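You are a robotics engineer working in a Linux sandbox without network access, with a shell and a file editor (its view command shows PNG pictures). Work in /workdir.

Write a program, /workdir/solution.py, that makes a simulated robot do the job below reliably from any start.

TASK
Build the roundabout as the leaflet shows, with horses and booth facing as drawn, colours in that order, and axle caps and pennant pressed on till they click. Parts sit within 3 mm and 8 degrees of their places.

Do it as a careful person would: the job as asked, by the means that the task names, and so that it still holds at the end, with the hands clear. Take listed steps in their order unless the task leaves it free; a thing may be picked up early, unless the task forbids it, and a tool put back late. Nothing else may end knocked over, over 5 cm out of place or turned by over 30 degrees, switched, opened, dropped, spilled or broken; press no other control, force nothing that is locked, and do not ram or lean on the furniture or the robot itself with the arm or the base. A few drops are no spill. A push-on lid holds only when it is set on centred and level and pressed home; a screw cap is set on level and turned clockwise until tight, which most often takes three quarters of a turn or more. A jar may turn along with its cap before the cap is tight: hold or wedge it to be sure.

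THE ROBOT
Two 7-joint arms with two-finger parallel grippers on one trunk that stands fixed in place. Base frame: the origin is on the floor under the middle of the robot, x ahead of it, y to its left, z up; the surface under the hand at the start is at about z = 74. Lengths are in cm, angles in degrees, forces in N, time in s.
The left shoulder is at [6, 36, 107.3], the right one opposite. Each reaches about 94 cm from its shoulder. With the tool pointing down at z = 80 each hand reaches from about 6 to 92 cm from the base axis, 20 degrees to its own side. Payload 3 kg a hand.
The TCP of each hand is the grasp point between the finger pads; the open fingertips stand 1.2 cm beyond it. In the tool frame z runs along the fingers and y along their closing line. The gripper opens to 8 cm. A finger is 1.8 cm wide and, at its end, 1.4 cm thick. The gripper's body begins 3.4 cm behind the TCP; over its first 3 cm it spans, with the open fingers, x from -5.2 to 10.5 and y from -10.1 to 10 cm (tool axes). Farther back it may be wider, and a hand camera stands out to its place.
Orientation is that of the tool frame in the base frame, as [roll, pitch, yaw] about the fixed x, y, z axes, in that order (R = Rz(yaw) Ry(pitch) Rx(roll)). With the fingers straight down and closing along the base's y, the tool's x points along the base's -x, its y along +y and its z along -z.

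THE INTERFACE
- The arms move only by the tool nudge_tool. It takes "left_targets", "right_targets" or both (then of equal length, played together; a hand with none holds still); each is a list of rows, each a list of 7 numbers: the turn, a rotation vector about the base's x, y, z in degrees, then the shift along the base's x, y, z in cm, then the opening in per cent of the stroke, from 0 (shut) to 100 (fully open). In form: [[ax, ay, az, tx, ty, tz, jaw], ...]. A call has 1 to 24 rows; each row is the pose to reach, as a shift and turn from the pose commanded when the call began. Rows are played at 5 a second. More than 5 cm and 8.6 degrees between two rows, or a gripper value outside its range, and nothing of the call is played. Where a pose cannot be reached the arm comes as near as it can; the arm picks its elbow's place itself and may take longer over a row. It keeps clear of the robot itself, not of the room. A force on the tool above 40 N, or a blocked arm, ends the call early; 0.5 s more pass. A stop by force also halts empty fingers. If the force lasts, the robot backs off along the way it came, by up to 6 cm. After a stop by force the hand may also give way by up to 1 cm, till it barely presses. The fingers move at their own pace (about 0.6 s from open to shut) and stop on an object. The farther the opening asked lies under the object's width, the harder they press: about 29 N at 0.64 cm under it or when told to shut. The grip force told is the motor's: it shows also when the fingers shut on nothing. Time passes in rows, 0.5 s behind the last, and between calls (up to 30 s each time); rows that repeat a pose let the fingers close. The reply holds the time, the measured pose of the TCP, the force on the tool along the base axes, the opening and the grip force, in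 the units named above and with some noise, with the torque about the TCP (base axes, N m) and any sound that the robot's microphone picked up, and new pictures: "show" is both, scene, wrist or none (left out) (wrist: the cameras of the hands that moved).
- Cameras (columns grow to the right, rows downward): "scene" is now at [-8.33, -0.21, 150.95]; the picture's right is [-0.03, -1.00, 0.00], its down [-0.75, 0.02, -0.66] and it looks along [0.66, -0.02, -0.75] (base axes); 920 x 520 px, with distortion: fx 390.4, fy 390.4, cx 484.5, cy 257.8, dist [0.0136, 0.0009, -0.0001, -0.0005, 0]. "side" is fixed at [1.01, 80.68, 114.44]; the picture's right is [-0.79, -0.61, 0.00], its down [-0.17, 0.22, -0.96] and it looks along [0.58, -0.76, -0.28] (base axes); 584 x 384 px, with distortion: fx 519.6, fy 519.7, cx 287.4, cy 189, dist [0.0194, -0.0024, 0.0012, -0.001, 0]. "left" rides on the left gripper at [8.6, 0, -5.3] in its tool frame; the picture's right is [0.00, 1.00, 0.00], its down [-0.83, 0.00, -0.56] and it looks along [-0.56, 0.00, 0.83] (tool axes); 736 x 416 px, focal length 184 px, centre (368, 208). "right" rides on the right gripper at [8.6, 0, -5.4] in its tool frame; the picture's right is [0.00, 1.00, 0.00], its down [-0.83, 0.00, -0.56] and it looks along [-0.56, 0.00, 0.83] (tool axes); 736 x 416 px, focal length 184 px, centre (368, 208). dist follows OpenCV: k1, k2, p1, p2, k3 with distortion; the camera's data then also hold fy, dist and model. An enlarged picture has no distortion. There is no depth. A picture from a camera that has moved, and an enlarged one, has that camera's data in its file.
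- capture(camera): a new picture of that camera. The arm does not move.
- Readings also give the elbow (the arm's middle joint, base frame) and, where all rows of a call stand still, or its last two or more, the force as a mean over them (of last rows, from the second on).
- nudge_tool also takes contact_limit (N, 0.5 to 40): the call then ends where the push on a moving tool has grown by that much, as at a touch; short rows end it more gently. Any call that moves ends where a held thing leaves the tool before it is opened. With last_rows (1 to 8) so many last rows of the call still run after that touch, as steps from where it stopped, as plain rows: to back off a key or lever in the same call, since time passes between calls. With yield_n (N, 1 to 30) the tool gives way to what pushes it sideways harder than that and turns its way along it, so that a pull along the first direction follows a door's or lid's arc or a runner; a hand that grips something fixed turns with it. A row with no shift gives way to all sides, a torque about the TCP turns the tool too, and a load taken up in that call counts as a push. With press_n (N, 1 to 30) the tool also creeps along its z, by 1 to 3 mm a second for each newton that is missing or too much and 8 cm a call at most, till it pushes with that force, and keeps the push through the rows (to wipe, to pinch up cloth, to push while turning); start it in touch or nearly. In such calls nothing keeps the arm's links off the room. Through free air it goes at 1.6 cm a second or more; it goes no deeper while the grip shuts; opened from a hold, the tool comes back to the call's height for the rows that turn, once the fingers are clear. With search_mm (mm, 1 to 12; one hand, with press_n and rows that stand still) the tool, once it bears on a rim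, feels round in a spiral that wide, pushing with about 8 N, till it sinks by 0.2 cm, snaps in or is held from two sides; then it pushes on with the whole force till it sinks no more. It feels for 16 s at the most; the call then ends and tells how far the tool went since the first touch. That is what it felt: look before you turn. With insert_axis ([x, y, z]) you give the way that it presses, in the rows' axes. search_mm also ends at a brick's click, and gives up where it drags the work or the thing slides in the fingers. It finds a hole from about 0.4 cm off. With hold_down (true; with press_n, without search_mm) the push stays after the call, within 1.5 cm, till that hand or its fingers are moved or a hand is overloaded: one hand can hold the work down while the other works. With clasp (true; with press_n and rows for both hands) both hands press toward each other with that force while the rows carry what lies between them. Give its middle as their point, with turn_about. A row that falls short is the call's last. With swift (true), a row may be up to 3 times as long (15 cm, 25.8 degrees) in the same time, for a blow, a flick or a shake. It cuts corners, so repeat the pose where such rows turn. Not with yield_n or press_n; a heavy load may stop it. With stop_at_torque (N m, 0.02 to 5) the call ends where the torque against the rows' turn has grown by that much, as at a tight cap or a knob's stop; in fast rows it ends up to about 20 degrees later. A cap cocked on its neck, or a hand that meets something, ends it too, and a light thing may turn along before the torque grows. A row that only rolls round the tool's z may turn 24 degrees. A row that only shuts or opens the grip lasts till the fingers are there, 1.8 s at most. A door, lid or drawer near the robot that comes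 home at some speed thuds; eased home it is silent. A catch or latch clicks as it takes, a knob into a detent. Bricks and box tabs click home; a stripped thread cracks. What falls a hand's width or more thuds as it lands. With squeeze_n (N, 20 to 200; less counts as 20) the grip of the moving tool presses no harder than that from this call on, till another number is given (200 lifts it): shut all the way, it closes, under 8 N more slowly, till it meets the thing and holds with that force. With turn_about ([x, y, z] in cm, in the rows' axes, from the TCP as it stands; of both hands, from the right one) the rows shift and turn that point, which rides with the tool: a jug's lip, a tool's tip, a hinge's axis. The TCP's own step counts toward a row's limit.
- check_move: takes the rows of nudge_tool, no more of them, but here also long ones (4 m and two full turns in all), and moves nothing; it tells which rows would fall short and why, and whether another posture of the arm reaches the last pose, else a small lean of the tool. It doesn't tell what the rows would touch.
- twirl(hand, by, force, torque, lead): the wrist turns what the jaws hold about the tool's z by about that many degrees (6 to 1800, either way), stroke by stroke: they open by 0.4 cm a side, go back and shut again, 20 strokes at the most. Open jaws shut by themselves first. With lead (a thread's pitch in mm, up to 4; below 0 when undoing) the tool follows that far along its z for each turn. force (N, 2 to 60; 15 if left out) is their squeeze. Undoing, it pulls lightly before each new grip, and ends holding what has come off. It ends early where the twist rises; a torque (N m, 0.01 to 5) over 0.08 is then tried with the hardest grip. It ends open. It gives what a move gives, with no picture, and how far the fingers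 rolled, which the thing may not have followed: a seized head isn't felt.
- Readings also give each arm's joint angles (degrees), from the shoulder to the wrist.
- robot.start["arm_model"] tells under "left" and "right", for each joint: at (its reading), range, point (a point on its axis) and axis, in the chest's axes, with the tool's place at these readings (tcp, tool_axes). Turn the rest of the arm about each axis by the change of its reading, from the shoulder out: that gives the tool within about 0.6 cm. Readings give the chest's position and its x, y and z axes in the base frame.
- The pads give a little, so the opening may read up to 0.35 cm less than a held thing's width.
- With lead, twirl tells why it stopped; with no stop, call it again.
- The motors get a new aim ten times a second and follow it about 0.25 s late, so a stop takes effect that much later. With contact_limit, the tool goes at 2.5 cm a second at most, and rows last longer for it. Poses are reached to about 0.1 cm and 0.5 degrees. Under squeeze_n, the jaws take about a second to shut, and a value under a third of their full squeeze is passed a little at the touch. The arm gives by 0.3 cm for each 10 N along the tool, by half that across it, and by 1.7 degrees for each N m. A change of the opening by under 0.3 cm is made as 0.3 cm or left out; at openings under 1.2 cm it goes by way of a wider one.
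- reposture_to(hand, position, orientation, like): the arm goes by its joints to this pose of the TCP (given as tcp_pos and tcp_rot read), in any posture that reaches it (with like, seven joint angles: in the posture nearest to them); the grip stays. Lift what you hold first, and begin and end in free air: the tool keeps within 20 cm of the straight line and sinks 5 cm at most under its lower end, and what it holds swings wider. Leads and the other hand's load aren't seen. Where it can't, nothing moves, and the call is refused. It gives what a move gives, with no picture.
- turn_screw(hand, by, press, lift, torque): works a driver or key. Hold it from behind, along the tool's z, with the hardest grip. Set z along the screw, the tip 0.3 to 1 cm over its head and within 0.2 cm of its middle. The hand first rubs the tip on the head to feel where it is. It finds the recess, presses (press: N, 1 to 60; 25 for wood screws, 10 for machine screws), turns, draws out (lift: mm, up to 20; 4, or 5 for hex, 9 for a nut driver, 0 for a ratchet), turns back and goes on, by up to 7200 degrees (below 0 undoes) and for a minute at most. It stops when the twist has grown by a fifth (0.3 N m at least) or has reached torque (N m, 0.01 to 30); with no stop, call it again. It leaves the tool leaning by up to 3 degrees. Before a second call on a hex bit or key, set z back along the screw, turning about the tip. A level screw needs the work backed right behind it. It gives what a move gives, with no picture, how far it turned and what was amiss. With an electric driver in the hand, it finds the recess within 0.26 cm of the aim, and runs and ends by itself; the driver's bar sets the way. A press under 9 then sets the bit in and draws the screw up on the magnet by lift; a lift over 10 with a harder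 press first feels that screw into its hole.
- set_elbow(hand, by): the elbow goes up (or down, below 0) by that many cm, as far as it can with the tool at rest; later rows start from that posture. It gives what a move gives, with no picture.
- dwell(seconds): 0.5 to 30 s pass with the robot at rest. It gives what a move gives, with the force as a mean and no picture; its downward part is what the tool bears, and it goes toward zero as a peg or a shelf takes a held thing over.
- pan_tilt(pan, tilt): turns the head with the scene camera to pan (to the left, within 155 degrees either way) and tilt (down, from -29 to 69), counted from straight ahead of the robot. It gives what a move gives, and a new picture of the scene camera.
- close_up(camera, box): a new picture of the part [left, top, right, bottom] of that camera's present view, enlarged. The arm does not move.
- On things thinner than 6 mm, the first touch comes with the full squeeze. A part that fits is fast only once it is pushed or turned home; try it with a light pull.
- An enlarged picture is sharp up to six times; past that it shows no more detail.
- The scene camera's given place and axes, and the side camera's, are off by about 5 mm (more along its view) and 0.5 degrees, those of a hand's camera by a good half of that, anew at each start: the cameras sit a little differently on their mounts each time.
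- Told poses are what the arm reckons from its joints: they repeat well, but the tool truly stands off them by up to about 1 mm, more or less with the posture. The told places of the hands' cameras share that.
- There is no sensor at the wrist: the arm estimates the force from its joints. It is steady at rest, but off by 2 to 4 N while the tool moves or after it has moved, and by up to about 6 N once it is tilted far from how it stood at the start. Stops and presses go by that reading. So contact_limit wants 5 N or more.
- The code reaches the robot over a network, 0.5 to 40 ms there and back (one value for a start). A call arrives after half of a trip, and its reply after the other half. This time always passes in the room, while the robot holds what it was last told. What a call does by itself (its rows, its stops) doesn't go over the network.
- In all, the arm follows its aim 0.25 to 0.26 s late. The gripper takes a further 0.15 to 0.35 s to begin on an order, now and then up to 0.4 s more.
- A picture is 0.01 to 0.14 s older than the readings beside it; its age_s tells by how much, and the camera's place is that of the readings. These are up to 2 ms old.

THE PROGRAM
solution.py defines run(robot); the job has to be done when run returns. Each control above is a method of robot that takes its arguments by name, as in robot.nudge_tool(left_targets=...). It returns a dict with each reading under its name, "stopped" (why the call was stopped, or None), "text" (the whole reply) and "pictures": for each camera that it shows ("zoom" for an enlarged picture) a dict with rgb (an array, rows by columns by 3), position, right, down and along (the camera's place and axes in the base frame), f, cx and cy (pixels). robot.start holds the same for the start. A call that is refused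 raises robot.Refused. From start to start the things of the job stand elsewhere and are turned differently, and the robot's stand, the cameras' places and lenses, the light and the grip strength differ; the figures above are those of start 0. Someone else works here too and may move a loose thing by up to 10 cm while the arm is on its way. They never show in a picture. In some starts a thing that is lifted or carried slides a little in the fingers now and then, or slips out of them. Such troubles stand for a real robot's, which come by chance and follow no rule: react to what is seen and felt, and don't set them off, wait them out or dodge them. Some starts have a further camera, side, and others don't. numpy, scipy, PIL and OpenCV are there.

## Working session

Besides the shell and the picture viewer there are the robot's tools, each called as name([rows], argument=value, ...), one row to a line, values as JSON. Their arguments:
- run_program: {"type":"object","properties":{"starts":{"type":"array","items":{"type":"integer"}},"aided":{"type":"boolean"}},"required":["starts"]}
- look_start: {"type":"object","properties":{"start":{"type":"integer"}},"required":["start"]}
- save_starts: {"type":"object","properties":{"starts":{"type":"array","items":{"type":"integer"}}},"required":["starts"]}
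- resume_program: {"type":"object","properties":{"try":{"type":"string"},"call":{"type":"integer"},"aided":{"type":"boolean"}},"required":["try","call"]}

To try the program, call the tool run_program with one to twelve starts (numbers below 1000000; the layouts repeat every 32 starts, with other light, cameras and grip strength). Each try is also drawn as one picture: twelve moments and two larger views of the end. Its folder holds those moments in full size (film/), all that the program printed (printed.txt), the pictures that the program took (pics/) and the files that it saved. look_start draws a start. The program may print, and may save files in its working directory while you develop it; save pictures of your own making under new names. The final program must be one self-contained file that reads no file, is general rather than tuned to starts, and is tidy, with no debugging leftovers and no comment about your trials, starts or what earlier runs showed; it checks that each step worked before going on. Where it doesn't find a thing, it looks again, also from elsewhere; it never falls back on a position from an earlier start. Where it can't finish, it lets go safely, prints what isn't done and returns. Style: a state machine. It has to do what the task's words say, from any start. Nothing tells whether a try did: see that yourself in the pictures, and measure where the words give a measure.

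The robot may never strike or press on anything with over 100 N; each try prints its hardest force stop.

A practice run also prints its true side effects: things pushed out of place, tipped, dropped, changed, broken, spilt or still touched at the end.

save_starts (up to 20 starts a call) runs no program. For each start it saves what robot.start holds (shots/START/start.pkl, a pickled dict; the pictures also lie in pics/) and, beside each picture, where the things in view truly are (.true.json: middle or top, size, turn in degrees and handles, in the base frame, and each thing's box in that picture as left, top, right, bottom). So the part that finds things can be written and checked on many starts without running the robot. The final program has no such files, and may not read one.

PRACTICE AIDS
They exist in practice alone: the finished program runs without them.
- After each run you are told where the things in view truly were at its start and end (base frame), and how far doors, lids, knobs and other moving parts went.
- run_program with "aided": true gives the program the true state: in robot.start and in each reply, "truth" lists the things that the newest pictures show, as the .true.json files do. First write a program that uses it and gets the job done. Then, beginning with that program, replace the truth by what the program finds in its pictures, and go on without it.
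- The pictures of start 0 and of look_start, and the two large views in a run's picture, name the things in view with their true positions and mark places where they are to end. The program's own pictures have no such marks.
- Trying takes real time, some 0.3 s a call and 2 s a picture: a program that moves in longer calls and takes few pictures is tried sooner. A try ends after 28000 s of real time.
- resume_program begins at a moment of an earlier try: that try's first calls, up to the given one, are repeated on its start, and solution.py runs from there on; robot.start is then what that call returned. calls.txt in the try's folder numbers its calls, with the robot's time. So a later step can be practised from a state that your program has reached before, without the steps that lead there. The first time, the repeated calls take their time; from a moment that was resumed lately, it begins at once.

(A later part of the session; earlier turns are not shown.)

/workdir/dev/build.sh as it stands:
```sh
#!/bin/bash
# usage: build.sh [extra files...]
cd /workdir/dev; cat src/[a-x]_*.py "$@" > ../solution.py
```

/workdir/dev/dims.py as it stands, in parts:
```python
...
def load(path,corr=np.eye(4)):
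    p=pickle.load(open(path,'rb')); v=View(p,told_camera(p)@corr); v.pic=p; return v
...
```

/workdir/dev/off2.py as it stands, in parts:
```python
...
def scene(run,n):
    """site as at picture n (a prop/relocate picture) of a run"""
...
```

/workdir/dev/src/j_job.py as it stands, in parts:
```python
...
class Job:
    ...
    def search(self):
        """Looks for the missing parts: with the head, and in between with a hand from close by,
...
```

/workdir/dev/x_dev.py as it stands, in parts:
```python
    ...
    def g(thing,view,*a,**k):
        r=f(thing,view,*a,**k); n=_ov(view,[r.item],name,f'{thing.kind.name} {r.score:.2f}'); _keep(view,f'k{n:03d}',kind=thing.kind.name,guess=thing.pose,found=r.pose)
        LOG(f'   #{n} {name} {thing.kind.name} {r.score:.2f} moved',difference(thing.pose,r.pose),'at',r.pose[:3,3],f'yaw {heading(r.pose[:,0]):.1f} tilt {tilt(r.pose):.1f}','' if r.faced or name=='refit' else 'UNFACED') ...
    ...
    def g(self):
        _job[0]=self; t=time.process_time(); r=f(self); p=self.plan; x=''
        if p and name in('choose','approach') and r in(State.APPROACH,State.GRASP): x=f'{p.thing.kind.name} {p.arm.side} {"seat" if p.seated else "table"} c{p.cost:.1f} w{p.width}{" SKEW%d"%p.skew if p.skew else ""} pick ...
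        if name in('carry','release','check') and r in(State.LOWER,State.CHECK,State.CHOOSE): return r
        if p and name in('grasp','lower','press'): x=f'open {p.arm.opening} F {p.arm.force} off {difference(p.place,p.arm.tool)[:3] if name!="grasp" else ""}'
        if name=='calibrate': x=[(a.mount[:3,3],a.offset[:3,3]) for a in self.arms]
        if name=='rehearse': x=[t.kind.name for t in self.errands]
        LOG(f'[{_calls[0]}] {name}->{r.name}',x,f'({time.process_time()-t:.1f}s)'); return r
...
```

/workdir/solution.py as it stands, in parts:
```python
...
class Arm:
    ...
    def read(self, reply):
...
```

```bash
cd /workdir/dev; cat src/h_plan.py
```

```text
# ---------------------------------------------------------------------------------------------
# The hand's shape, in the tool frame
# ---------------------------------------------------------------------------------------------

PAD_HALF_WIDTH, FINGERTIP = 0.875, 1.2
SIDE = turn(Z, 90) @ FRONT
FINGER = Mesh(prism([(0, -0.55), (1.17, -2.3), (1.17, -3.65), (2.57, -3.65), (2.57, -2.3), (1.45, -0.3),
                     (1.45, FINGERTIP), (0, FINGERTIP)], -PAD_HALF_WIDTH, PAD_HALF_WIDTH, GREY, SIDE))
HAND = [Mesh(prism([(-3.16, -10.5), (3.16, -10.5), (3.16, -9.5), (1.72, -3.65), (-1.72, -3.65), (-3.16, -9.5)],
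                   -10.2, 10.2, GREY, FRONT)),
        Mesh(prism(rectangle(1.65, 1.5, at=(-3.65, 0)), -8.1, -4.3, GREY)),
        Mesh(prism([(3.0, -9.4), (8.4, -7.4), (8.2, -6.6), (2.8, -8.6)], -0.4, 0.4, GREY, FRONT)),
        Mesh(prism(rectangle(1.3, 1.3), -1.3, 1.3, GREY, shift(9.3, 0, -6.4) @ turn(Y, -34)))]
WRIST = Mesh(prism(circle(4.6), -26.0, -10.0, GREY))


def finger_poses(opening):
    return [turn(Z, spin) @ shift(y=opening / 2) for spin in (0, 180)]


@functools.cache
def hand_points(opening, spacing=0.4):
    fingers = [carry(where, FINGER.points(spacing / 2)) for where in finger_poses(opening)]
    return np.concatenate([*fingers, *(mesh.points(spacing) for mesh in HAND), WRIST.points(2.5 * spacing)])


# ---------------------------------------------------------------------------------------------
# Planning: which hand takes a part, how it holds it and where it lets go
# ---------------------------------------------------------------------------------------------

GAP = 0.35                      # between a part and each opened finger
LOWEST_LEAN, HIGHEST_LEAN = -46.0, 31.0
LEANS = (LOWEST_LEAN, -38.0, -29.0, -20.0, -10.0, 0.0, 10.0, 20.0, HIGHEST_LEAN, 37.0)
INSETS = (0.28, 0.4, 0.55, 0.75)    # how far inside the pads' lower edges a part is pinched
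HOVER = 0.5                     # between a part and the tip of its pin while it is lined up
DETOUR_COST = 6.0


@dataclass
class Grips:
    """Ways to hold a part: the tool's pose in the part's frame, the pinch's width and skew, a cost."""
    tools: np.ndarray
    widths: np.ndarray
    skews: np.ndarray
    costs: np.ndarray

    @classmethod
    def of(cls, rows):
        tools, *others = zip(*rows) if rows else [()] * 4
        return cls(np.reshape(tools, (-1, 4, 4)), *map(np.array, others))

    def __getitem__(self, which):
        return Grips(self.tools[which], self.widths[which], self.skews[which], self.costs[which])

    def best(self, count, extra=0.0):
        """The cheapest ones, if any, after some further costs."""
        costs = self.costs + extra
        order = np.argsort(costs)[:count]
        return replace(self, costs=costs)[order[np.isfinite(costs[order])]]


def span(width, skew):
    """The room that a part takes up between fingers that come down on it askew."""
    return width + np.abs(skew) / 18


def closings(thing, pinch):
    """The directions in which the fingers can close on a pinch."""
    axes = thing.pose[:3, :3]
    if pinch.closing is None and tilt(thing.pose) % 170 < 10:
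        return [axes @ (*polar(1, angle), 0) for angle in range(0, 360, 15)]
    closing = unit(np.cross(axes[:, 2], Z)) if pinch.closing is None else axes @ pinch.closing
    return [closing, -closing]


def grips_of(thing):
    found = []
    for pinch in thing.kind.pinches:
        for closing in closings(thing, pinch):
            roll = np.degrees(np.arcsin(np.clip(closing[2], -1, 1)))
            if abs(roll) < 30:
                frame = (inverse(thing.pose) @ shift(*carry(thing.pose, pinch.point))
                         @ turn(Z, heading(closing) - 90) @ turn(X, roll))
                found += [(frame @ hold, pinch.width, pinch.skew, cost + pinch.cost + abs(roll) / 8)
                          for hold, cost in holds(thing.propped or thing.aloft)]
    return Grips.of(found)


@functools.cache
def holds(cramped):
    """The tool's poses about a pinched point, each with a cost. The point lies toward the pads'
    lower corner; where room is short it may lie at either corner, and nearer to the edge."""
    return [(hand_pose((0, 0, 0), 0, lean)
             @ shift(-np.clip(0.016 * lean + aside, inset - PAD_HALF_WIDTH, PAD_HALF_WIDTH - inset), 0, inset - FINGERTIP),
             ((lean + 12) / 40) ** 2 + 8 * (0.75 - inset) ** 2 + abs(aside))
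            for lean in LEANS for inset in INSETS + (0.1,) * cramped for aside in (0, -1, 1)[:1 + 2 * cramped]]


def lean_of(tool):
    """How far a tool is leant about its closing line."""
    level = unit(np.cross(tool[:3, 1], Z))
    return np.degrees(np.arctan2(tool[:3, 2] @ level, -tool[2, 2]))


def set_down(mesh, grip, stance):
    """The tool's pose that lays a part on the floor as near to a stance as the hand can lean, and
    the angle that is left for it to settle by. A higher grip leaves the camera more room to lean."""
    wanted = stance @ grip
    lean = np.clip(lean_of(wanted), LOWEST_LEAN, HIGHEST_LEAN + 4.5 * max(wanted[2, 3] - 1.5, 0))
    tool = hand_pose(wanted[:3, 3], hand_yaw(wanted), lean)
    low = carry(tool @ inverse(grip), mesh.vertices)[:, 2].min()
    return shift(z=0.04 - low) @ tool, abs(lean_of(wanted) - lean)


@dataclass
class Plan:
    arm: Arm
    thing: Thing
    seat: Seat
    grip: np.ndarray        # the tool's pose in the part's frame
    width: float
    skew: float
    frame: np.ndarray       # the pose of its seat, or None if it is only set down on the table
    stance: np.ndarray      # the part's pose when it is let go, in that frame or else the robot's
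    cost: float

    @property
    def seated(self):
        return self.frame is not None

    @property
    def pick(self):
        return spun(self.thing.pose, self.skew, self.thing.middle) @ self.grip

    @property
    def place(self):
        return (self.frame if self.seated else np.eye(4)) @ self.stance @ self.grip

    @property
    def over(self):
        """The tool's pose in which the part is lined up before it is lowered."""
        if not self.seated:
            return raised(self.place, 1.5)
        rise = self.seat.entry + HOVER - self.seat.pose[2, 3] - self.stance[2, 3]
        return self.frame @ raised(self.stance, rise) @ self.grip


def strain(arm, tools, skyline):
    """A cost of each pose for an arm that keeps over a skyline; infinite where it can't be taken."""
    kinematics = arm.kinematics
    joints, miss = kinematics.solve(tools)
    room = np.minimum(joints - kinematics.limits[:, 0], kinematics.limits[:, 1] - joints)
    room[:, 3] = np.minimum(room[:, 3], joints[:, 3] - STRAIGHT_ELBOW)
    clear = ~skyline.touches(kinematics.links(joints)).any(1)
    across = np.maximum(-tools[:, 1, 3] * np.sign(kinematics.shoulder[1]), 0)
    costs = 3 * (np.maximum(1 - room / 30, 0) ** 2 + (room < JOINT_MARGIN + 1)).sum(1) + (across / 25) ** 2
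    return np.where((miss < 0.3) & (room.min(1) > JOINT_MARGIN - 1) & clear, costs, np.inf)


class Planner:
    """Weighs the ways to move one part to a seat or, with no seat, out of the way."""

    def __init__(self, site, thing, seat):
        self.site, self.thing, self.seat = site, thing, seat
        loose = [other.item for other in site.loose if other is not thing]
        self.ground = np.maximum(cv2.dilate(site.clutter, disc(0.6 / CELL)), TABLE_HEIGHT + 0.12)
        self.tight = np.maximum.reduce([self.ground, relief(loose, 0.4, 0.3), relief(site.assembly(), 0.2, 0.12)])
        self.roomy = cv2.dilate(self.tight, disc(0.4 / CELL))
        self.skyline = site.skyline(thing)

    def weigh(self, arms, tools, widths, fall=0.0, heights=None):
        """For each arm a cost of each pose of the opened hand, and how far each pose has to rise."""
        shape = tools.shape[:-2]
        tools, widths = tools.reshape(-1, 4, 4), np.broadcast_to(widths, shape).ravel()
        keys = np.column_stack([(tools[:, :3].reshape(-1, 12) + 0.00123).round(2), widths])
        _, first, back = np.unique(keys, axis=0, return_index=True, return_inverse=True)
        tools, widths = tools[first], widths[first]
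        rises, cramped = np.zeros((2, len(tools)))
        for width in set(widths):
            which, points = np.flatnonzero(widths == width), hand_points(width + 2 * GAP)
            rises[which] = np.maximum(overhang(self.tight if heights is None else heights, tools[which], points), 0)
            which = which[rises[which] <= fall]
            cramped[which] = overhang(self.roomy, tools[which], points) > rises[which] + 0.01
        clear = np.flatnonzero(rises <= fall)
        tools[:, 2, 3] += rises
        costs = {arm: np.full(len(tools), np.inf) for arm in arms}
        for arm in arms if len(clear) else ():
            costs[arm][clear] = strain(arm, tools[clear], self.skyline) + (2 * rises + cramped)[clear]
        return {arm: cost[back].reshape(shape) for arm, cost in costs.items()}, rises[back].reshape(shape)

    def picks(self, arms):
        """For each arm the grips with which it can take the part where it lies. For a part that
        lies on the model, the fingers may brush past its neighbours."""
        thing, grips = self.thing, grips_of(self.thing)
        around = self.tight
        if thing.propped or thing.aloft:
            around = np.maximum(self.ground, relief(self.site.items(thing), 0, 0))
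        heights = np.maximum(around, relief([thing.item], 0.12, 0.06))
        turned = {skew: spun(thing.pose, skew, thing.middle) for skew in set(grips.skews)}
        tools = np.reshape([turned[skew] for skew in grips.skews], (-1, 4, 4)) @ grips.tools
        costs, _ = self.weigh(arms, tools, span(grips.widths, grips.skews), heights=heights)
        return {arm: grips.best(2000, costs[arm]) for arm in arms}

    def to_seat(self, arm, grips):
        """The plans that bring the part straight to its seat."""
        seat, frame = self.seat, self.site.where(self.seat)
        stances = np.array([turn(Z, spin) for spin in range(0, 360, seat.kind.period or 15)])
        grips = grips[grips.tools[:, 2, 2] < -0.6]
        costs, rises = self.weigh([arm], frame @ stances @ grips.tools[:, None], grips.widths[:, None], seat.fall)
        return self.plans(arm, grips, frame, np.broadcast_to(stances, (*rises.shape, 4, 4)), rises, costs[arm])

    def settling(self, grips, stance):
        """The best of the grips by which the part can be set down in a stance. What is upside
        down is turned as far as the hand can."""
        kind = self.thing.kind
        limit = 108 if tilt(self.thing.pose) - tilt(stance) > 135 else kind.stands
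        angles = np.array([set_down(kind.mesh, grip, stance)[1] for grip in grips.tools])
        return grips.best(16, np.where(angles > limit, np.inf, angles / 4))

    def to_table(self, arm, grips, stance, onward):
        """The plans that set the part down on a free spot, given the costs onward from each."""
        grips = self.settling(grips, stance)
        if not len(grips.costs) or not len(self.spots):
            return []
        mesh = self.thing.kind.mesh
        tools = self.spots @ np.array([set_down(mesh, grip, stance)[0] for grip in grips.tools])[:, None]
        costs, rises = self.weigh([arm], tools, grips.widths[:, None], fall=0.9)
        stances = tools @ np.linalg.inv(grips.tools)[:, None]
        return self.plans(arm, grips, None, stances, rises, costs[arm] + DETOUR_COST + onward)

    def plans(self, arm, grips, frame, stances, rises, costs):
        costs = costs + grips.costs[:, None]
        best = [np.unravel_index(index, costs.shape) for index in np.argsort(costs, axis=None)[:400]]
        return [Plan(arm, self.thing, self.seat, grips.tools[at[0]], grips.widths[at[0]], grips.skews[at[0]],
                     frame, raised(stances[at], rises[at]), costs[at]) for at in best if np.isfinite(costs[at])]

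    def spots(self):
        """Upright poses on free spots of the table that both arms reach."""
        free = (self.site.clutter > 0) & (self.tight < TABLE_HEIGHT + 0.2)
        room = cv2.distanceTransform(free.astype(np.uint8), cv2.DIST_L2, 5) * CELL - self.thing.kind.mesh.radius
        grid = np.array(list(itertools.product(np.arange(38.0, 66), np.arange(-30.0, 30))))
        room = np.minimum(room[cells(grid)], 7.0)
        chosen = {np.argmax(room - 0.15 * length(grid - ideal)) for ideal in ((48, -14), (48, 0), (48, 14))}
        return np.array([shift(*grid[index], TABLE_HEIGHT) @ turn(Z, spin)
                         for index in sorted(chosen) if room[index] > 2.0 for spin in range(0, 360, 30)])

    def onward(self, stance, useful):
        """From each free spot, the least cost of taking the part by one of each arm's useful grips."""
        best = np.full(len(self.spots), np.inf)
        for arm, grips in useful.items():
            if len(grips.costs) and len(self.spots):
                costs, _ = self.weigh([arm], self.spots[:, None] @ stance @ grips.tools, grips.widths)
                best = np.minimum(best, (costs[arm] + grips.costs).min(1))
        return best

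    def options(self, picks=None):
        """The plans for the grips of each arm, the best first: to the seat, or else onto a free
        spot and upright, or else onto a free spot as the part lies."""
        kind, upright = self.thing.kind, np.eye(4)
        picks = picks or self.picks(self.site.arms)
        if not any(len(grips.costs) for grips in picks.values()):
            return []

        def tabled(stance, useful):
            onward = self.onward(stance, useful) if self.seat else 0.0
            return [plan for arm, grips in picks.items() for plan in self.to_table(arm, grips, stance, onward)]

        plans = [plan for arm, grips in picks.items() if self.seat for plan in self.to_seat(arm, grips)]
        if min((plan.cost for plan in plans), default=np.inf) > DETOUR_COST + 2:
            grips = grips_of(Thing(kind, upright))
            clearance = (hand_points(0.0) @ grips.tools[:, 2, :3].T).min(0) + grips.tools[:, 2, 3]
            grips = grips[(grips.skews == 0) & (clearance > 0.13)]
            seating = {arm: self.to_seat(arm, grips)[:40] for arm in self.site.arms if self.seat}
            plans += tabled(upright, {arm: Grips.of([(plan.grip, plan.width, 0, plan.cost) for plan in found])
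                                      for arm, found in seating.items()})
        if not plans and tilt(self.thing.pose) > 10:
            lying = shift(*-self.thing.middle[:2], 0) @ self.thing.pose
            lying = shift(z=-carry(lying, kind.mesh.vertices)[:, 2].min()) @ lying
            plans = tabled(lying, dict.fromkeys(self.site.arms, self.settling(grips_of(self.thing), upright)))
        return sorted(plans, key=lambda plan: plan.cost)


@dataclass(eq=False)
class Berth:
    """A pose to which the model is to be shifted."""
    pose: np.ndarray


class Site:
    """What is known to be on the table."""

    def __init__(self, arms, base, clutter):
        self.arms, self.base, self.clutter = arms, base, clutter
        self.loose, self.fitted = [], {}

    def where(self, seat):
        if seat.on_deck:
            return self.fitted[DECK_SEAT].pose @ inverse(DECK_SEAT.pose) @ seat.pose
        return self.base @ seat.pose

    def assembly(self):
        return [(BASE, self.base)] + [thing.item for thing in self.fitted.values()]

    def items(self, but=None):
        """The meshes and poses of all that is known, but for one thing."""
        return [(BASE, self.base)] + [thing.item for thing in (*self.fitted.values(), *self.loose) if thing is not but]

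    def skyline(self, but=None):
        return Skyline(np.maximum(relief(self.items(but), 0, 0), self.clutter))

    def swept(self, berth):
        """The map's cells that the base covers on its way to a berth."""
        way = np.linspace(0, difference(self.base, berth), 5)
        return relief([(BASE, nudged(self.base, step)) for step in way], 0.8, 0) > 0

    def lying_in(self, area):
        return [thing for thing in self.loose if area[cells(carry(thing.pose, thing.kind.mesh.vertices))].any()]

    def supposing(self, base, without=()):
        """Another site, with the model at a pose and some things gone."""
        other = Site(self.arms, self.base, self.clutter)
        other.loose = [thing for thing in self.loose if thing not in without]
        other.fitted = {seat: replace(thing) for seat, thing in self.fitted.items() if thing not in without}
        other.move_base(base)
        return other

    def move_base(self, base):
        for thing in self.fitted.values():
            thing.pose = base @ inverse(self.base) @ thing.pose
        self.base = base

    def move_deck(self, deck):
        motion = deck @ inverse(self.fitted[DECK_SEAT].pose)
        for seat, thing in self.fitted.items():
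            if seat.on_deck or seat is DECK_SEAT:
                thing.pose = motion @ thing.pose

    def loosen(self, things):
        """Counts fitted things, which are to be taken off again, among the loose ones."""
        self.loose += [self.fitted.pop(seat) for seat, thing in list(self.fitted.items()) if thing in things]

    def blockers(self, thing, seat):
        """The errands that free a thing which its neighbours shut in: as few of them as will do.
        For a thing that has fallen on the model, parts may have to come off again."""
        def frees(group):
            return Planner(self.supposing(self.base, group), thing, None if thing.propped else seat).options()

        others = [other for other in self.loose if other is not thing]
        if thing.propped:
            others += [other for place, other in self.fitted.items() if place.on_two_pins]
        near = sorted(others, key=lambda other: length(other.middle - thing.middle) - other.kind.mesh.radius)[:5]
        if not frees(near):
            return []
        for other in near[::-1]:
            fewer = [kept for kept in near if kept is not other]
            near = fewer if fewer and frees(fewer) else near
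        self.loosen(near)
        return near + [thing] * thing.propped

    def shunt(self, thing):
        """The errands that free a thing which the model shuts in: the model aside, the thing out,
        the model back."""
        if thing.aloft:
            return []
        choices = []
        for reach, angle in itertools.product((7.0, 10.0), range(0, 360, 45)):
            berth = shift(*polar(reach, angle)) @ self.base
            area = self.swept(berth) & ~self.swept(self.base)
            others = self.lying_in(area)
            if thing not in others and (np.abs(self.clutter[area] - TABLE_HEIGHT) > 1).mean() < 0.02:
                choices += [(plan.cost + 4 * len(others) + reach / 5, berth)
                            for plan in Planner(self.supposing(berth, others), thing, None).options()[:1]]
        return [Berth(min(choices, key=lambda choice: choice[0])[1]), thing, Berth(self.base)] if choices else []

    def clearing(self, thing, seat):
        """The errands that free a thing. A canopy covers all that could be moved, and comes off first."""
        if CANOPY_SEAT in self.fitted:
            canopy = self.fitted[CANOPY_SEAT]
            self.loosen([canopy])
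            return [canopy, thing]
        return self.blockers(thing, seat) or self.shunt(thing)
```

```bash
cd /workdir; ls; ls shots | tr '\n' ' '; ls runs | tail -12 | tr '\n' ' '; cd dev; cat x_dev.py; cat brief.py; python -m pyflakes --version; python -m vulture --version; ./build.sh; awk 'length>120{print FILENAME": "FNR": "length}' ../solution.py
```

```text
dev
pics
runs
shots
solution.py
start0
0 1 10 11 12 13 14 15 16 17 18 19 2 20 21 22 23 24 25 26 27 28 29 3 30 31 4 5 6 7 8 9 034_start63 035_start35 035_start37 035_start44 035_start65 035_start71 035_start77 036_start37 036_start44 036_start65 036_start71 036_start77 

# ---- development only ----
import pickle,time,traceback
np.set_printoptions(precision=2,suppress=True,linewidth=200)
_log=open('log.txt','w'); _n=[0]; _calls=[0]; _job=[None]
def LOG(*a): print(*a,file=_log,flush=True)
def _ov(view,items,name,text=''):
    im=np.clip(view.rgb.astype(np.float32)*1.3,0,255).astype(np.uint8)
    for mesh,T in items:
        for p in contour(mesh,inverse(view.camera)@T,view,5).pixels:
            x,y=int(round(p[0])),int(round(p[1])); im[y:y+1,x:x+1]=(0,255,0)
    im=np.ascontiguousarray(im[::-1,::-1]) if view.tool is not None else im
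    _n[0]+=1; cv2.putText(im,f'{_n[0]} {name} {text}',(4,16),0,.55,(255,255,0),2)
    cv2.imwrite(f'v{_n[0]:03d}_{name}.jpg',im[...,::-1],[1,90]); return _n[0]
def _keep(view,name,**k):
    names={id(v):n for n,v in globals().items() if isinstance(v,Mesh)}; names.update({id(v.mesh):n for n,v in globals().items() if isinstance(v,Kind)})
    pickle.dump(dict(rgb=view.rgb,f=view.focal,cx=view.centre[0]+.5,cy=view.centre[1]+.5,camera=view.camera,tool=view.tool,hue=view.table_hue,screens=[(names[id(m)],view.camera@w) for m,w in view.screens],**k),open(name+'.pkl','wb'))
def _wrapfit(name):
    f=globals()[name]
    def g(thing,view,*a,**k):
        r=f(thing,view,*a,**k); n=_ov(view,[r.item],name,f'{thing.kind.name} {r.score:.2f}'); _keep(view,f'k{n:03d}',kind=thing.kind.name,guess=thing.pose,found=r.pose)
        LOG(f'   #{n} {name} {thing.kind.name} {r.score:.2f} moved',difference(thing.pose,r.pose),'at',r.pose[:3,3],f'yaw {heading(r.pose[:,0]):.1f} tilt {tilt(r.pose):.1f}','' if r.faced or name=='refit' else 'UNFACED'); return r
    globals()[name]=g
for _f in('relocate','refit'): _wrapfit(_f)
_prop=prop
def prop(kind,view,pixel,known,guesses=()):
    t=time.process_time(); r=_prop(kind,view,pixel,known,guesses); n=''
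    if len(guesses): n=_ov(view,[r.item],'prop',f'{kind.name} {r.score:.2f}'); _keep(view,f'k{n:03d}',kind=kind.name,guess=guesses[0],found=r.pose)
    LOG(f'   #{n} prop {kind.name} {r.score:.2f} middle',r.middle,f'tilt {tilt(r.pose):.0f} ({time.process_time()-t:.0f}s)'); return r
_detect=detect
def detect(view,wanted,known):
    r=_detect(view,wanted,known); n=_ov(view,[t.item for t in r],'detect'); _keep(view.behind(known),f'k{n:03d}',wanted=[k.name for k in wanted])
    LOG(f'   #{n} detect {len(r)}/{len(wanted)}',[(t.kind.name,round(float(t.score),2),t.middle[:2].round(1).tolist(),round(tilt(t.pose)),*['propped']*t.propped) for t in r if t.score<.75 or len(wanted)<9]); return r
_track=track
def track(items,screens,view,spread):
    step,sc=_track(items,screens,view,spread); o=items[0][1]; M=nudged(o,step)@inverse(o); v=view.behind(screens+[(m,M@w) for m,w in items])
    n=_ov(v,[(m,M@w) for m,w in items],'seat'); _keep(view.behind(screens),f'k{n:03d}',guess=o,found=M@o)
    LOG(f'   #{n} seat',step,f'{sc:.2f}'); return step,sc
def _wrapstate(name):
    f=getattr(Job,name)
    def g(self):
        _job[0]=self; t=time.process_time(); r=f(self); p=self.plan; x=''
        if p and name in('choose','approach') and r in(State.APPROACH,State.GRASP): x=f'{p.thing.kind.name} {p.arm.side} {"seat" if p.seated else "table"} c{p.cost:.1f} w{p.width}{" SKEW%d"%p.skew if p.skew else ""} pick {p.pick[:3,3]} y{wrapped(hand_yaw(p.pick)):.0f} l{lean_of(p.pick):.0f} place {p.place[:3,3]} y{wrapped(hand_yaw(p.place)):.0f} l{lean_of(p.place):.0f}'
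        if name in('carry','release','check') and r in(State.LOWER,State.CHECK,State.CHOOSE): return r
        if p and name in('grasp','lower','press'): x=f'open {p.arm.opening} F {p.arm.force} off {difference(p.place,p.arm.tool)[:3] if name!="grasp" else ""}'
        if name=='calibrate': x=[(a.mount[:3,3],a.offset[:3,3]) for a in self.arms]
        if name=='rehearse': x=[t.kind.name for t in self.errands]
        LOG(f'[{_calls[0]}] {name}->{r.name}',x,f'({time.process_time()-t:.1f}s)'); return r
    setattr(Job,name,g)
for _s in State:
    if _s is not State.DONE: _wrapstate(_s.name.lower())
NAMES={'idler gear':IDLER,'red crank wheel':CRANK,'roundabout deck':DECK,'purple striped drum':PURPLE_DRUM,'red striped drum':RED_DRUM,'striped canopy':CANOPY,'thrust collar':COLLAR,'large gear':GEAR,'pay booth':BOOTH,'red horse':RED_HORSE,'teal horse':TEAL_HORSE,'yellow horse':YELLOW_HORSE,'axle cap':CAP}
class _Spy:
    def __init__(s,r): s.r=r; s.start=r.start; s.Refused=r.Refused; s.keys=set(r.start); s.wall=99; s.said=set()
    def __getattr__(s,n):
        def f(**k):
            _calls[0]+=1
            try: r=getattr(s.r,n)(**k)
            except s.Refused as e: LOG(f'   call {_calls[0]} {n} REFUSED',e,k.get('hand'),np.round(k.get('position',0))); raise
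            if n=='check_move' and 'every row' not in r['text']: LOG('   check:',r['text'][:150])
            if n!='check_move':
                new={a:b for a,b in r.items() if a not in s.keys and a not in('pictures','truth','text','stopped') and not any(w in a for w in('joints allow','mean force','stopped in','stops so far'))}
                if r['stopped'] or new and n in('nudge_tool','reposture_to'): LOG(f'   call {_calls[0]}:',(r['stopped'] or '')[:70],new,[(r[a+'_tcp_pos'],r[a+'_force']) for a in('left','right') if a+'_targets' in k])
            j=_job[0]
            if j and j.site and 'right_elbow' in r:
                w=MAP_CORNER[1]+CELL*np.argmax(j.site.clutter[400]<200); s.wall=min(s.wall,r['right_elbow'][1]-w)
            if 'truth' in r and j and j.site:
                for t in r['truth']:
                    c=np.array(t['centre']); k=NAMES.get(t['name'])
                    if k and j.site.loose and not any(o.kind is k and length((o.middle-c)[:2])<1.0 or (j.held is o and o.kind is k) for o in [*j.site.loose,*j.site.fitted.values()]) and (t['name'],*c.round()) not in s.said:
                        s.said.add((t['name'],*c.round())); LOG(f'   TRUTH call {_calls[0]}: {t["name"]} at',c,'unknown')
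            return r
        return f
def run(robot):
    spy=_Spy(robot)
    try: Job(spy).run()
    except Exception: LOG(traceback.format_exc()); raise
    finally: LOG('elbow-wall',spy.wall,'cpu',time.process_time())
import sys,glob,re
# prints only the unusual lines of run logs
for pat in sys.argv[1:]:
  for run in sorted(glob.glob(f'/workdir/runs/{pat}')):
    print('==',run[14:]); last=''; part=''; n=0
    for l in open(run+'/log.txt'):
        l=l.rstrip(); show=True
        m=re.match(r'\s+#\d+ (relocate|refit) (.*?) ([\d.]+) moved \[(.*?)\]',l)
        if m:
            v=[abs(float(x)) for x in m[4].split()]
            show=float(m[3])<.62 or max(v[:3])>(.35 if m[1]=='relocate' else .2) or max(v[3:])>(8 if m[1]=='relocate' else 3.5)
            l=re.sub(r'\s+',' ',l)
        elif re.match(r'\s+#\d+ seat',l):
            v=[abs(float(x)) for x in l[l.index('[')+1:l.index(']')].split()]; show=max(v[:3])>.15 or v[5]>1.5 or float(l.split()[-1])<.6
        elif re.match(r'\[\d+\] (survey->CAL|calibrate->REH|rehearse->CHOOSE \[\]|approach->GRASP|grasp->CARRY|lower->RELEASE|lower->PRESS|press->|retreat|search->CHOOSE)',l): show=False
        elif 'choose->APPROACH' in l:
            part=l; show=' table ' in l
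        elif "{'heard': 'snap'}" in l: n+=1; show=False
        elif re.match(r'\s+#1 detect 18/18 \[\]',l): show=False
        if show:
            if part and part!=l: print(re.sub(r'\s+',' ',part)[:150].replace('choose->APPROACH','>>'))
            part=''
            print('  '+re.sub(r'\s+',' ',l.replace('the force on the tool changed by as much','force').replace('stopped in row','stop'))[:int(230)])
    print('  snaps',n)
../solution.py: 323: 121
../solution.py: 959: 121
../solution.py: 1447: 123
python3.13: No module named pyflakes
python3.13: No module named vulture
```

```bash
cd /workdir/dev; ls ../shots/3 ../shots/3/pics; python - <<'E'
import json,glob
j=json.load(open(glob.glob('/workdir/shots/3/pics/*scene.true.json')[0]))
print(type(j)); 
it=j if isinstance(j,list) else j
print(str(j)[:1500])
E
cat > unused.py <<'E'
import ast,re,collections
src=open('/workdir/solution.py').read(); tree=ast.parse(src)
words=collections.Counter(re.findall(r'[A-Za-z_]\w*',re.sub(r'""".*?"""','',re.sub(r'#.*','',src),flags=re.S)))
names=set()
for n in ast.walk(tree):
    if isinstance(n,(ast.FunctionDef,ast.ClassDef)): names.add(n.name)
    if isinstance(n,ast.Name) and isinstance(n.ctx,ast.Store): names.add(n.id)
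    if isinstance(n,ast.Attribute) and isinstance(n.ctx,ast.Store): names.add(n.attr)
    if isinstance(n,ast.alias): names.add((n.asname or n.name).split('.')[0])
print('once:',sorted(n for n in names if words[n]<2))
for f in ast.walk(tree):
    if isinstance(f,ast.FunctionDef):
        st={n.id for n in ast.walk(f) if isinstance(n,ast.Name) and isinstance(n.ctx,ast.Store)}|{a.arg for a in f.args.args}
        ld={n.id for n in ast.walk(f) if isinstance(n,ast.Name) and isinstance(n.ctx,ast.Load)}
        u=st-ld-{'_','self'}
        if u: print(f.name,u)
ld={n.attr for n in ast.walk(tree) if isinstance(n,ast.Attribute) and isinstance(n.ctx,ast.Load)}
print('attrs never read',{n.attr for n in ast.walk(tree) if isinstance(n,ast.Attribute) and isinstance(n.ctx,ast.Store)}-ld)
E
python unused.py; grep -n "\.look(\|refine(" ../solution.py
```

```text
../shots/3:
pics
start.pkl

../shots/3/pics:
000_left.json
000_left.png
000_left.true.json
000_right.json
000_right.png
000_right.true.json
000_scene.json
000_scene.png
000_scene.true.json
000_side.json
000_side.png
000_side.true.json
<class 'dict'>
{'time_s': 0.0, 'things': [{'name': 'thrust collar', 'centre': [44.5, -11.1, 74.4], 'size': [1.8, 1.8, 0.8], 'yaw': -14.0, 'tilt': 0, 'foot_top_z': [74.0, 74.8], 'box': [537, 297, 545, 304]}, {'name': 'large gear', 'centre': [54.6, 22.3, 75.2], 'size': [7.0, 7.0, 2.4], 'yaw': 141.0, 'tilt': 0, 'foot_top_z': [74.0, 76.4], 'box': [406, 255, 433, 276]}, {'name': 'idler gear', 'centre': [53.0, 1.7, 74.5], 'size': [3.7, 3.7, 1.1], 'yaw': -167.0, 'tilt': 0, 'foot_top_z': [74.0, 75.1], 'box': [485, 268, 499, 279]}, {'name': 'red crank wheel', 'centre': [44.9, -1.1, 75.5], 'size': [3.6, 3.6, 3.0], 'yaw': 178.0, 'tilt': 0, 'foot_top_z': [74.0, 77.0], 'box': [495, 290, 509, 302]}, {'name': 'pay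 booth', 'centre': [64.6, -11.4, 76.1], 'size': [3.0, 2.2, 4.3], 'yaw': -164.0, 'tilt': 0, 'foot_top_z': [74.0, 78.3], 'box': [534, 233, 545, 249]}, {'name': 'roundabout deck', 'centre': [71.0, 24.9, 75.0], 'size': [12.3, 12.3, 2.0], 'yaw': 9.0, 'tilt': 0, 'foot_top_z': [74.0, 76.0], 'box': [399, 211, 440, 239]}, {'name': 'red horse', 'centre': [65.6, -16.9, 75.9], 'size': [3.3, 1.4, 3.9], 'yaw': 12.0, 'tilt': 0, 'foot_top_z': [74.0, 77.9], 'box': [554, 231, 562, 247]}, {'name': 'teal horse', 'centre': [71.8, -17.2, 75.9], 'size': [3.3, 1.4, 3.9], 'yaw': -23.0, 'tilt': 0, 'foot_top_z': [74.0, 77.9], 'box': [553, 217, 561, 232]}, {'name': 'yellow horse', 'centre': [76.3, 2.6, 75.9], 'size': [3.3, 1.4, 3.9], 'yaw': 130.0, 'tilt': 0, 'foot_top_z': [74.0, 77.9], 'box': [488, 207, 499, 218]}, {'name':
once: ['__getitem__', 'check', 'examine', 'find_model', 'press', 'recover', 'rehearse', 'release', 'retreat', 'shift_model']
attrs never read set()
669:def refine(mesh, guess, views, spread, error, spacing=6.0):
797:            where = refine(kind.mesh, where, [small], spread, 0.25, 3.0)
799:                where = refine(kind.mesh, where, [view], spread * (1, 1, 0.3, 1, 1, 1), 0.06)
836:            where = refine(mesh, where, [picture], PROPPED_SPREAD, error * mesh.radius, 3.0 + 3 * (picture is view))
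884:        poses = [view.tool @ refine(mesh, guess, [local], spread, error) for guess in guesses]
1040:        poses = [refine(BASE, where, [small], (0.3, 0.3, 0.4, 0.7, 0.7, 2.0), 0.3) for where in starts]
1041:        poses = [refine(BASE, where, [view], (0.3, 0.3, 0.3, 0.5, 0.5, 1.0), 0.1) for where in poses]
1901:        view = arm.look(carry(thing.pose, thing.kind.mesh.vertices), margin)
1952:        view = arm.look(carry(site.base, BASE.vertices * (1, 1, 0)), 2.0).behind(site.items()[1:] + arm.fingers)
1971:        view = arm.look([frame[:3, 3], plan.thing.middle, origin[:3, 3]], 5.5)
2047:                views.append(arm.look(plate, 0.5))
2141:            view = arm.look([point], 10.0)
```

```bash
cd /workdir/dev; ls /workdir/runs | grep -v "^03[4-6]" | tr '\n' ' ' | cut -c1-1500; echo; ls /workdir/runs/034_start42 | grep -v "^[kv][0-9]" ; python - <<'E'
import cv2,glob,numpy as np
ims=[]
for r in sorted(glob.glob('/workdir/runs/034_*')):
    f=glob.glob(r+'/v001_*.jpg')[0]; im=cv2.imread(f); print(im.shape)
    ims.append(cv2.resize(im,(900,int(900*im.shape[0]/im.shape[1]))))
h=min(i.shape[0] for i in ims); ims=[i[:h] for i in ims]
cv2.imwrite('s1.png',np.vstack([np.hstack(ims[i:i+2]) for i in range(0,6,2)]))
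E
```

```text
003_start0 004_start0 005_start0 006_start0 007_start0 008_start0 009_start0 009_start1 009_start18 009_start2 010_start0 011_start20 011_start3 011_start4 011_start5 011_start6 011_start7 012_start0 013_start3 014_start3 015_start3 016_start3 017_start3 018_start3 019_start3 020_start3 021_start0 021_start1 021_start2 021_start4 022_start0 022_start1 022_start10 022_start2 022_start4 022_start6 023_start0 024_start13 024_start4 024_start5 024_start6 024_start7 024_start9 025_start16 025_start18 025_start21 025_start26 025_start5 025_start9 026_start10 026_start20 026_start23 026_start26 026_start27 026_start3 026_start8 027_start26 028_start10 028_start11 028_start12 028_start14 028_start23 028_start26 029_start14 029_start15 029_start17 029_start19 029_start22 029_start24 030_start25 030_start28 030_start29 030_start30 030_start31 031_start28 031_start31 032_start13 032_start2 032_start29 032_start7 033_start7 

calls.txt
film
film.png
log.txt
pics
printed.txt
solution.py
(686, 1719, 3)
(960, 2403, 3)
(691, 1729, 3)
(693, 1735, 3)
(884, 2215, 3)
(796, 1996, 3)
(828, 2076, 3)
(820, 2053, 3)
```

View /workdir/dev/s1.png

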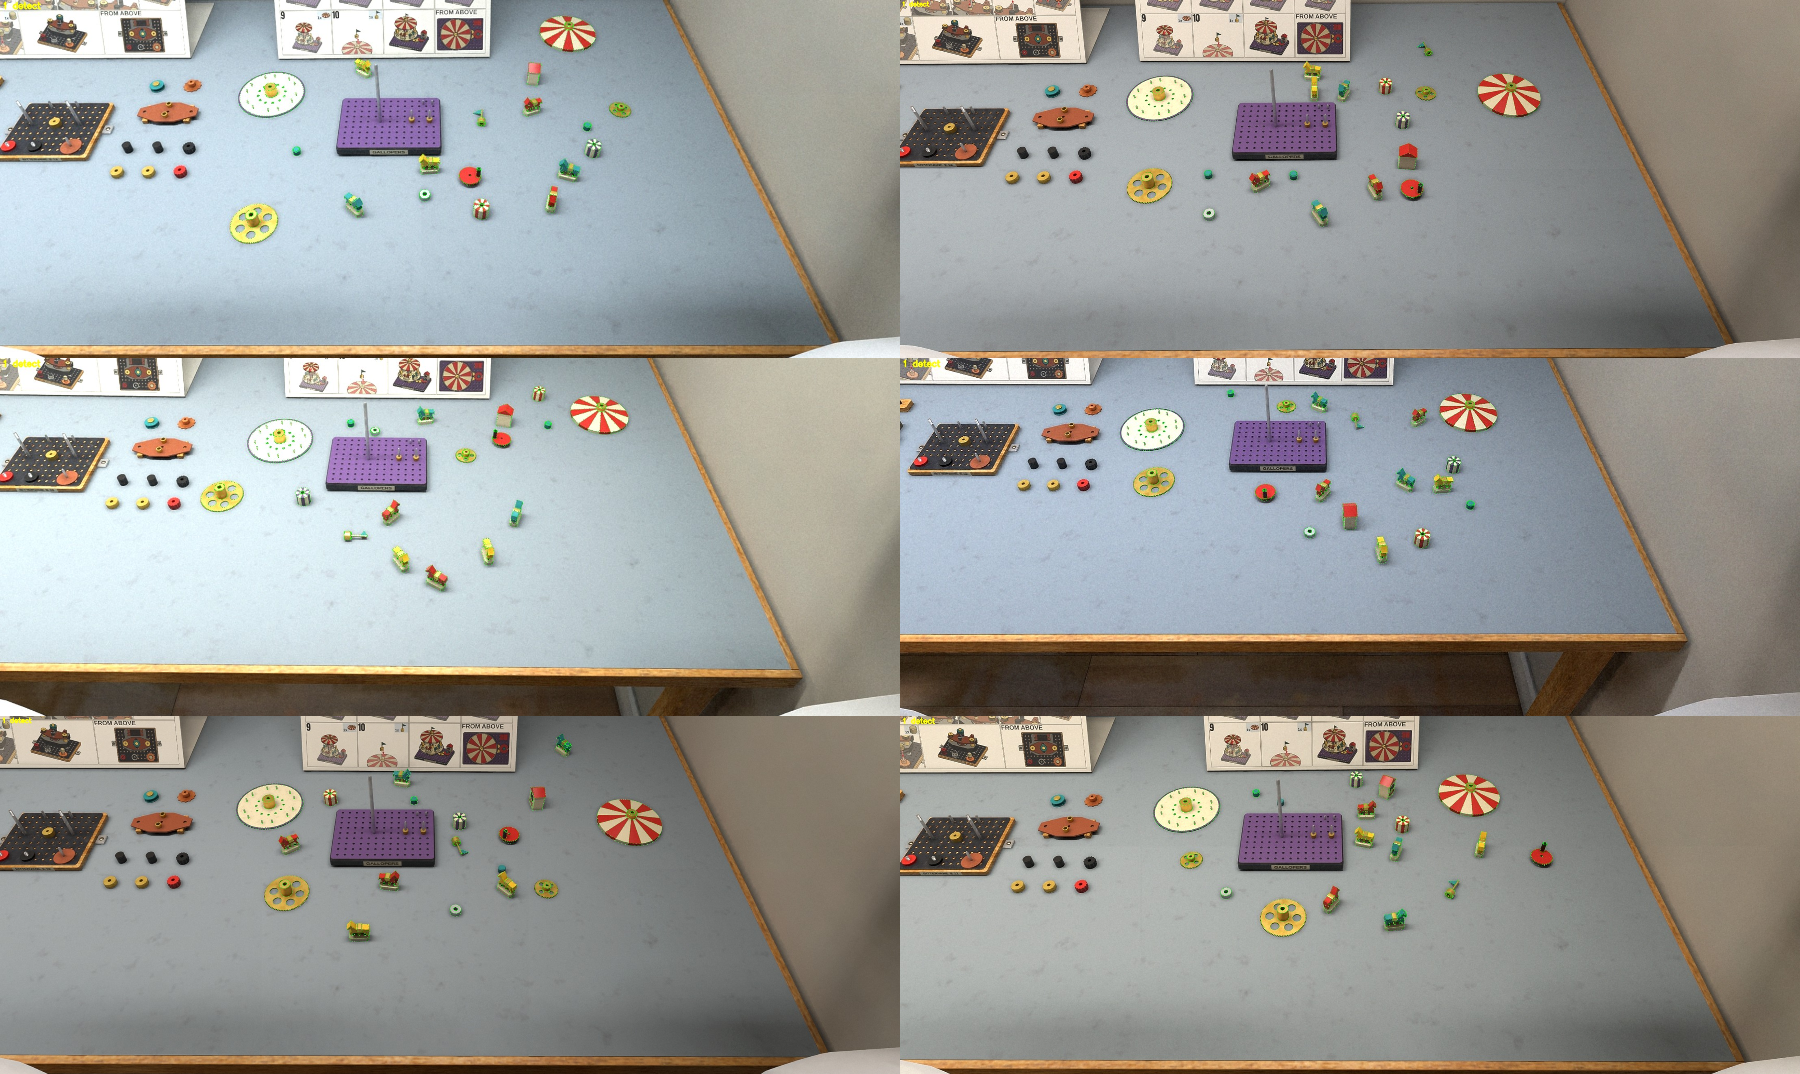

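```bash
cd /workdir/dev; cat x_collect.py | head -40; for r in 009_start0 009_start1 009_start18 011_start20 003_start0; do echo $r; ls ../runs/$r/pics | head -30 | tr '\n' ' '; echo; done; cat ../runs/034_start42/calls.txt | head -12 | cut -c1-200
```

```text
import pickle
def keep(name,v,arm=None):
    d=dict(rgb=v.rgb,f=v.focal,cx=v.centre[0]+.5,cy=v.centre[1]+.5,camera=v.camera,tool=v.tool)
    if arm: d.update(opening=arm.opening,side=arm.side,joints=arm.joints,told_mount=arm.told_mount)
    pickle.dump(d,open(name+'.pkl','wb'))
def run(robot):
    L,R=Arm(robot,'left'),Arm(robot,'right')
    park={L:hand_pose((40,37,122)),R:hand_pose((40,-37,122))}
    for A in(L,R): A.move(park[A])
    v=scene_view(robot); keep('scene',v)
    m=(v.colours[PURPLE]>.5).astype(np.uint8)
    n,lab,st,cen=cv2.connectedComponentsWithStats(cv2.morphologyEx(m,cv2.MORPH_OPEN,np.ones((3,3))))
    k=1+st[1:,4].argmax(); c=v.on_level(cen[k],76.0)
    w=View(robot.capture(camera='scene')['pictures']['scene'],v.camera)
    keep('leaflet',View(robot.close_up(camera='scene',box=zoom_box(w,[c+(18,-22,-2),c+(18,22,-2),c+(32,0,22)],1))['pictures']['zoom'],v.camera))
    for A in(L,R):
        b=A.kinematics.bearing(c); corners=[c+(dx,dy,0) for dx in(-6,6) for dy in(-9,9)]
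        A.move(hand_pose(c*(1,1,0)+(-15,park[A][1,3]/2,104),b))
        for i,(dy,lean) in enumerate(((-75,0),(0,18),(75,0),(0,-18))):
            at=c+8*unit((A.kinematics.shoulder-c)*(1,1,0)); at[2]=94
            A.move(hand_pose(at,b+dy,lean),rest=2)
            keep(f'cal_{A.side}{i}',A.look(corners,0.5),A)
        keep(f'wide_{A.side}',A.look(),A)
        A.move(hand_pose(c*(1,1,0)+(-15,park[A][1,3]/2,104),b),park[A])
009_start0
000_left.json 000_left.png 000_right.json 000_right.png 000_scene.json 000_scene.png 000_side.json 000_side.png 003_zoom.json 003_zoom.png 005_zoom.json 005_zoom.png 008_zoom.json 008_zoom.png 010_zoom.json 010_zoom.png 013_zoom.json 013_zoom.png 015_zoom.json 015_zoom.png 019_zoom.json 019_zoom.png 021_zoom.json 021_zoom.png 025_zoom.json 025_zoom.png 027_zoom.json 027_zoom.png 029_zoom.json 029_zoom.png 
009_start1
000_left.json 000_left.png 000_right.json 000_right.png 000_scene.json 000_scene.png 000_side.json 000_side.png 003_zoom.json 003_zoom.png 005_zoom.json 005_zoom.png 008_zoom.json 008_zoom.png 010_zoom.json 010_zoom.png 013_zoom.json 013_zoom.png 015_zoom.json 015_zoom.png 019_zoom.json 019_zoom.png 021_zoom.json 021_zoom.png 025_zoom.json 025_zoom.png 027_zoom.json 027_zoom.png 029_zoom.json 029_zoom.png 
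009_start18
000_left.json 000_left.png 000_right.json 000_right.png 000_scene.json 000_scene.png 000_side.json 000_side.png 003_zoom.json 003_zoom.png 006_zoom.json 006_zoom.png 008_zoom.json 008_zoom.png 011_zoom.json 011_zoom.png 013_zoom.json 013_zoom.png 016_zoom.json 016_zoom.png 019_zoom.json 019_zoom.png 022_zoom.json 022_zoom.png 025_zoom.json 025_zoom.png 028_zoom.json 028_zoom.png 030_zoom.json 030_zoom.png 
011_start20
000_left.json 000_left.png 000_right.json 000_right.png 000_scene.json 000_scene.png 000_side.json 000_side.png 003_scene.json 003_scene.png 004_zoom.json 004_zoom.png 005_zoom.json 005_zoom.png 006_zoom.json 006_zoom.png 007_zoom.json 007_zoom.png 008_zoom.json 008_zoom.png 009_zoom.json 009_zoom.png 010_scene.json 010_scene.png 011_zoom.json 011_zoom.png 014_zoom.json 014_zoom.png 017_zoom.json 017_zoom.png 
003_start0
000_left.json 000_left.png 000_right.json 000_right.png 000_scene.json 000_scene.png 000_side.json 000_side.png 002_zoom.json 002_zoom.png 003_right.json 003_right.png 005_zoom.json 005_zoom.png 006_zoom.json 006_zoom.png 007_zoom.json 007_zoom.png 
1 1.5 s nudge_tool
2 3.7 s nudge_tool
3 4.5 s nudge_tool
4 6.4 s nudge_tool
5 7.5 s pan_tilt
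6 7.5 s close_up
7 7.5 s close_up
8 7.6 s close_up
9 7.6 s close_up
10 11.2 s nudge_tool
11 13.8 s reposture_to
12 13.8 s close_up
```

```bash
cd /workdir/dev; python - <<'E'
import cv2,glob,numpy as np,json,re
best={}
for r in sorted(glob.glob('/workdir/runs/0[23]*')):
    if r<'/workdir/runs/022' : continue
    s=int(re.search(r'start(\d+)',r)[1])%32
    f=[x for x in sorted(glob.glob(r+'/pics/*_scene.png')) if '000_' not in x]
    if not f: continue
    j=json.load(open(f[0][:-3]+'json'))
    if s not in best or j.get('f',j.get('fx',0))>best[s][0]: best[s]=(j.get('f',j.get('fx',0)),f[0],j)
print(len(best),sorted(best)); print(best[0][2])
ref=cv2.imread('/workdir/runs/011_start20/pics/011_zoom.png'); cv2.imwrite('s2.png',ref); print(ref.shape)
sift=cv2.SIFT_create()
import pickle; pickle.dump(best,open('leaf.pkl','wb'))
E
```

```text
32 [0, 1, 2, 3, 4, 5, 6, 7, 8, 9, 10, 11, 12, 13, 14, 15, 16, 17, 18, 19, 20, 21, 22, 23, 24, 25, 26, 27, 28, 29, 30, 31]
{'position': [-8.02, 0.01, 151.44], 'right': [0.0009, -1.0, 0.0], 'down': [-0.708, -0.0006, -0.7063], 'along': [0.7063, 0.0006, -0.708], 'f': 390.4, 'cx': 484.5, 'cy': 257.8, 'fy': 390.4, 'dist': [0.0136, 0.0009, -0.0001, -0.0005, 0], 'model': 'radial', 'age_s': 0.079}
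(518, 920, 3)
```

View /workdir/dev/s2.png

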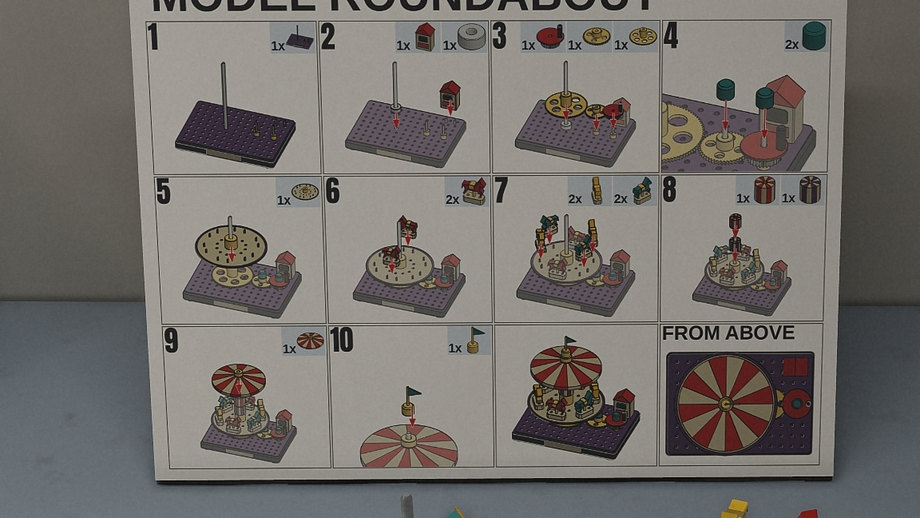

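```bash
cd /workdir/dev; python - <<'E'
import cv2,numpy as np,pickle,json
best=pickle.load(open('leaf.pkl','rb'))
ref=cv2.imread('/workdir/runs/011_start20/pics/011_zoom.png')[10:480,145:835]
out=[];errs=[]
for s in range(32):
    f,fn,j=best[s]; im=cv2.imread(fn); g=cv2.cvtColor(im,cv2.COLOR_BGR2GRAY)
    top=None
    for w in range(85,175,2):
        for asp in(.8,.9,1,1.1):
            t=cv2.resize(cv2.cvtColor(ref,cv2.COLOR_BGR2GRAY),(w,int(w*470/690*asp)),interpolation=cv2.INTER_AREA)
            r=cv2.matchTemplate(g[:300],t,cv2.TM_CCOEFF_NORMED); _,m,_,p=cv2.minMaxLoc(r)
            if top is None or m>top[0]: top=(m,p,t.shape)
    m,p,sh=top
    small=cv2.resize(ref,(230,157),interpolation=cv2.INTER_AREA); sg=cv2.GaussianBlur(cv2.cvtColor(small,cv2.COLOR_BGR2GRAY),(0,0),1.5)
    H=np.array([[sh[1]/230,0,p[0]],[0,sh[0]/157,p[1]],[0,0,1]],np.float32)
    try:
        for k in(7,3,1): cc,H=cv2.findTransformECC(sg,g,H,cv2.MOTION_HOMOGRAPHY,(3,200,1e-6),None,k)
    except Exception as e: cc=0
    W=cv2.warpPerspective(im,H@np.diag([1/2,1/2,1]).astype(np.float32),(460,314),flags=cv2.INTER_CUBIC|cv2.WARP_INVERSE_MAP).astype(np.float32)
    W=np.clip(W/np.percentile(W.reshape(-1,3),75,axis=0)*215,0,255).astype(np.uint8)[105:215,115:]
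    hsv=cv2.cvtColor(W,cv2.COLOR_BGR2HSV).astype(np.float32); hsv[...,1]=np.clip(hsv[...,1]*2,0,255); W=cv2.cvtColor(hsv.astype(np.uint8),cv2.COLOR_HSV2BGR)
    cv2.putText(W,f'{s} {cc:.2f}',(2,105),0,.45,(255,0,0),1); out.append(W)
cv2.imwrite('s1.png',np.vstack([np.hstack(out[i:i+4]) for i in range(0,32,4)]))
E
```

```text
(no output)
```

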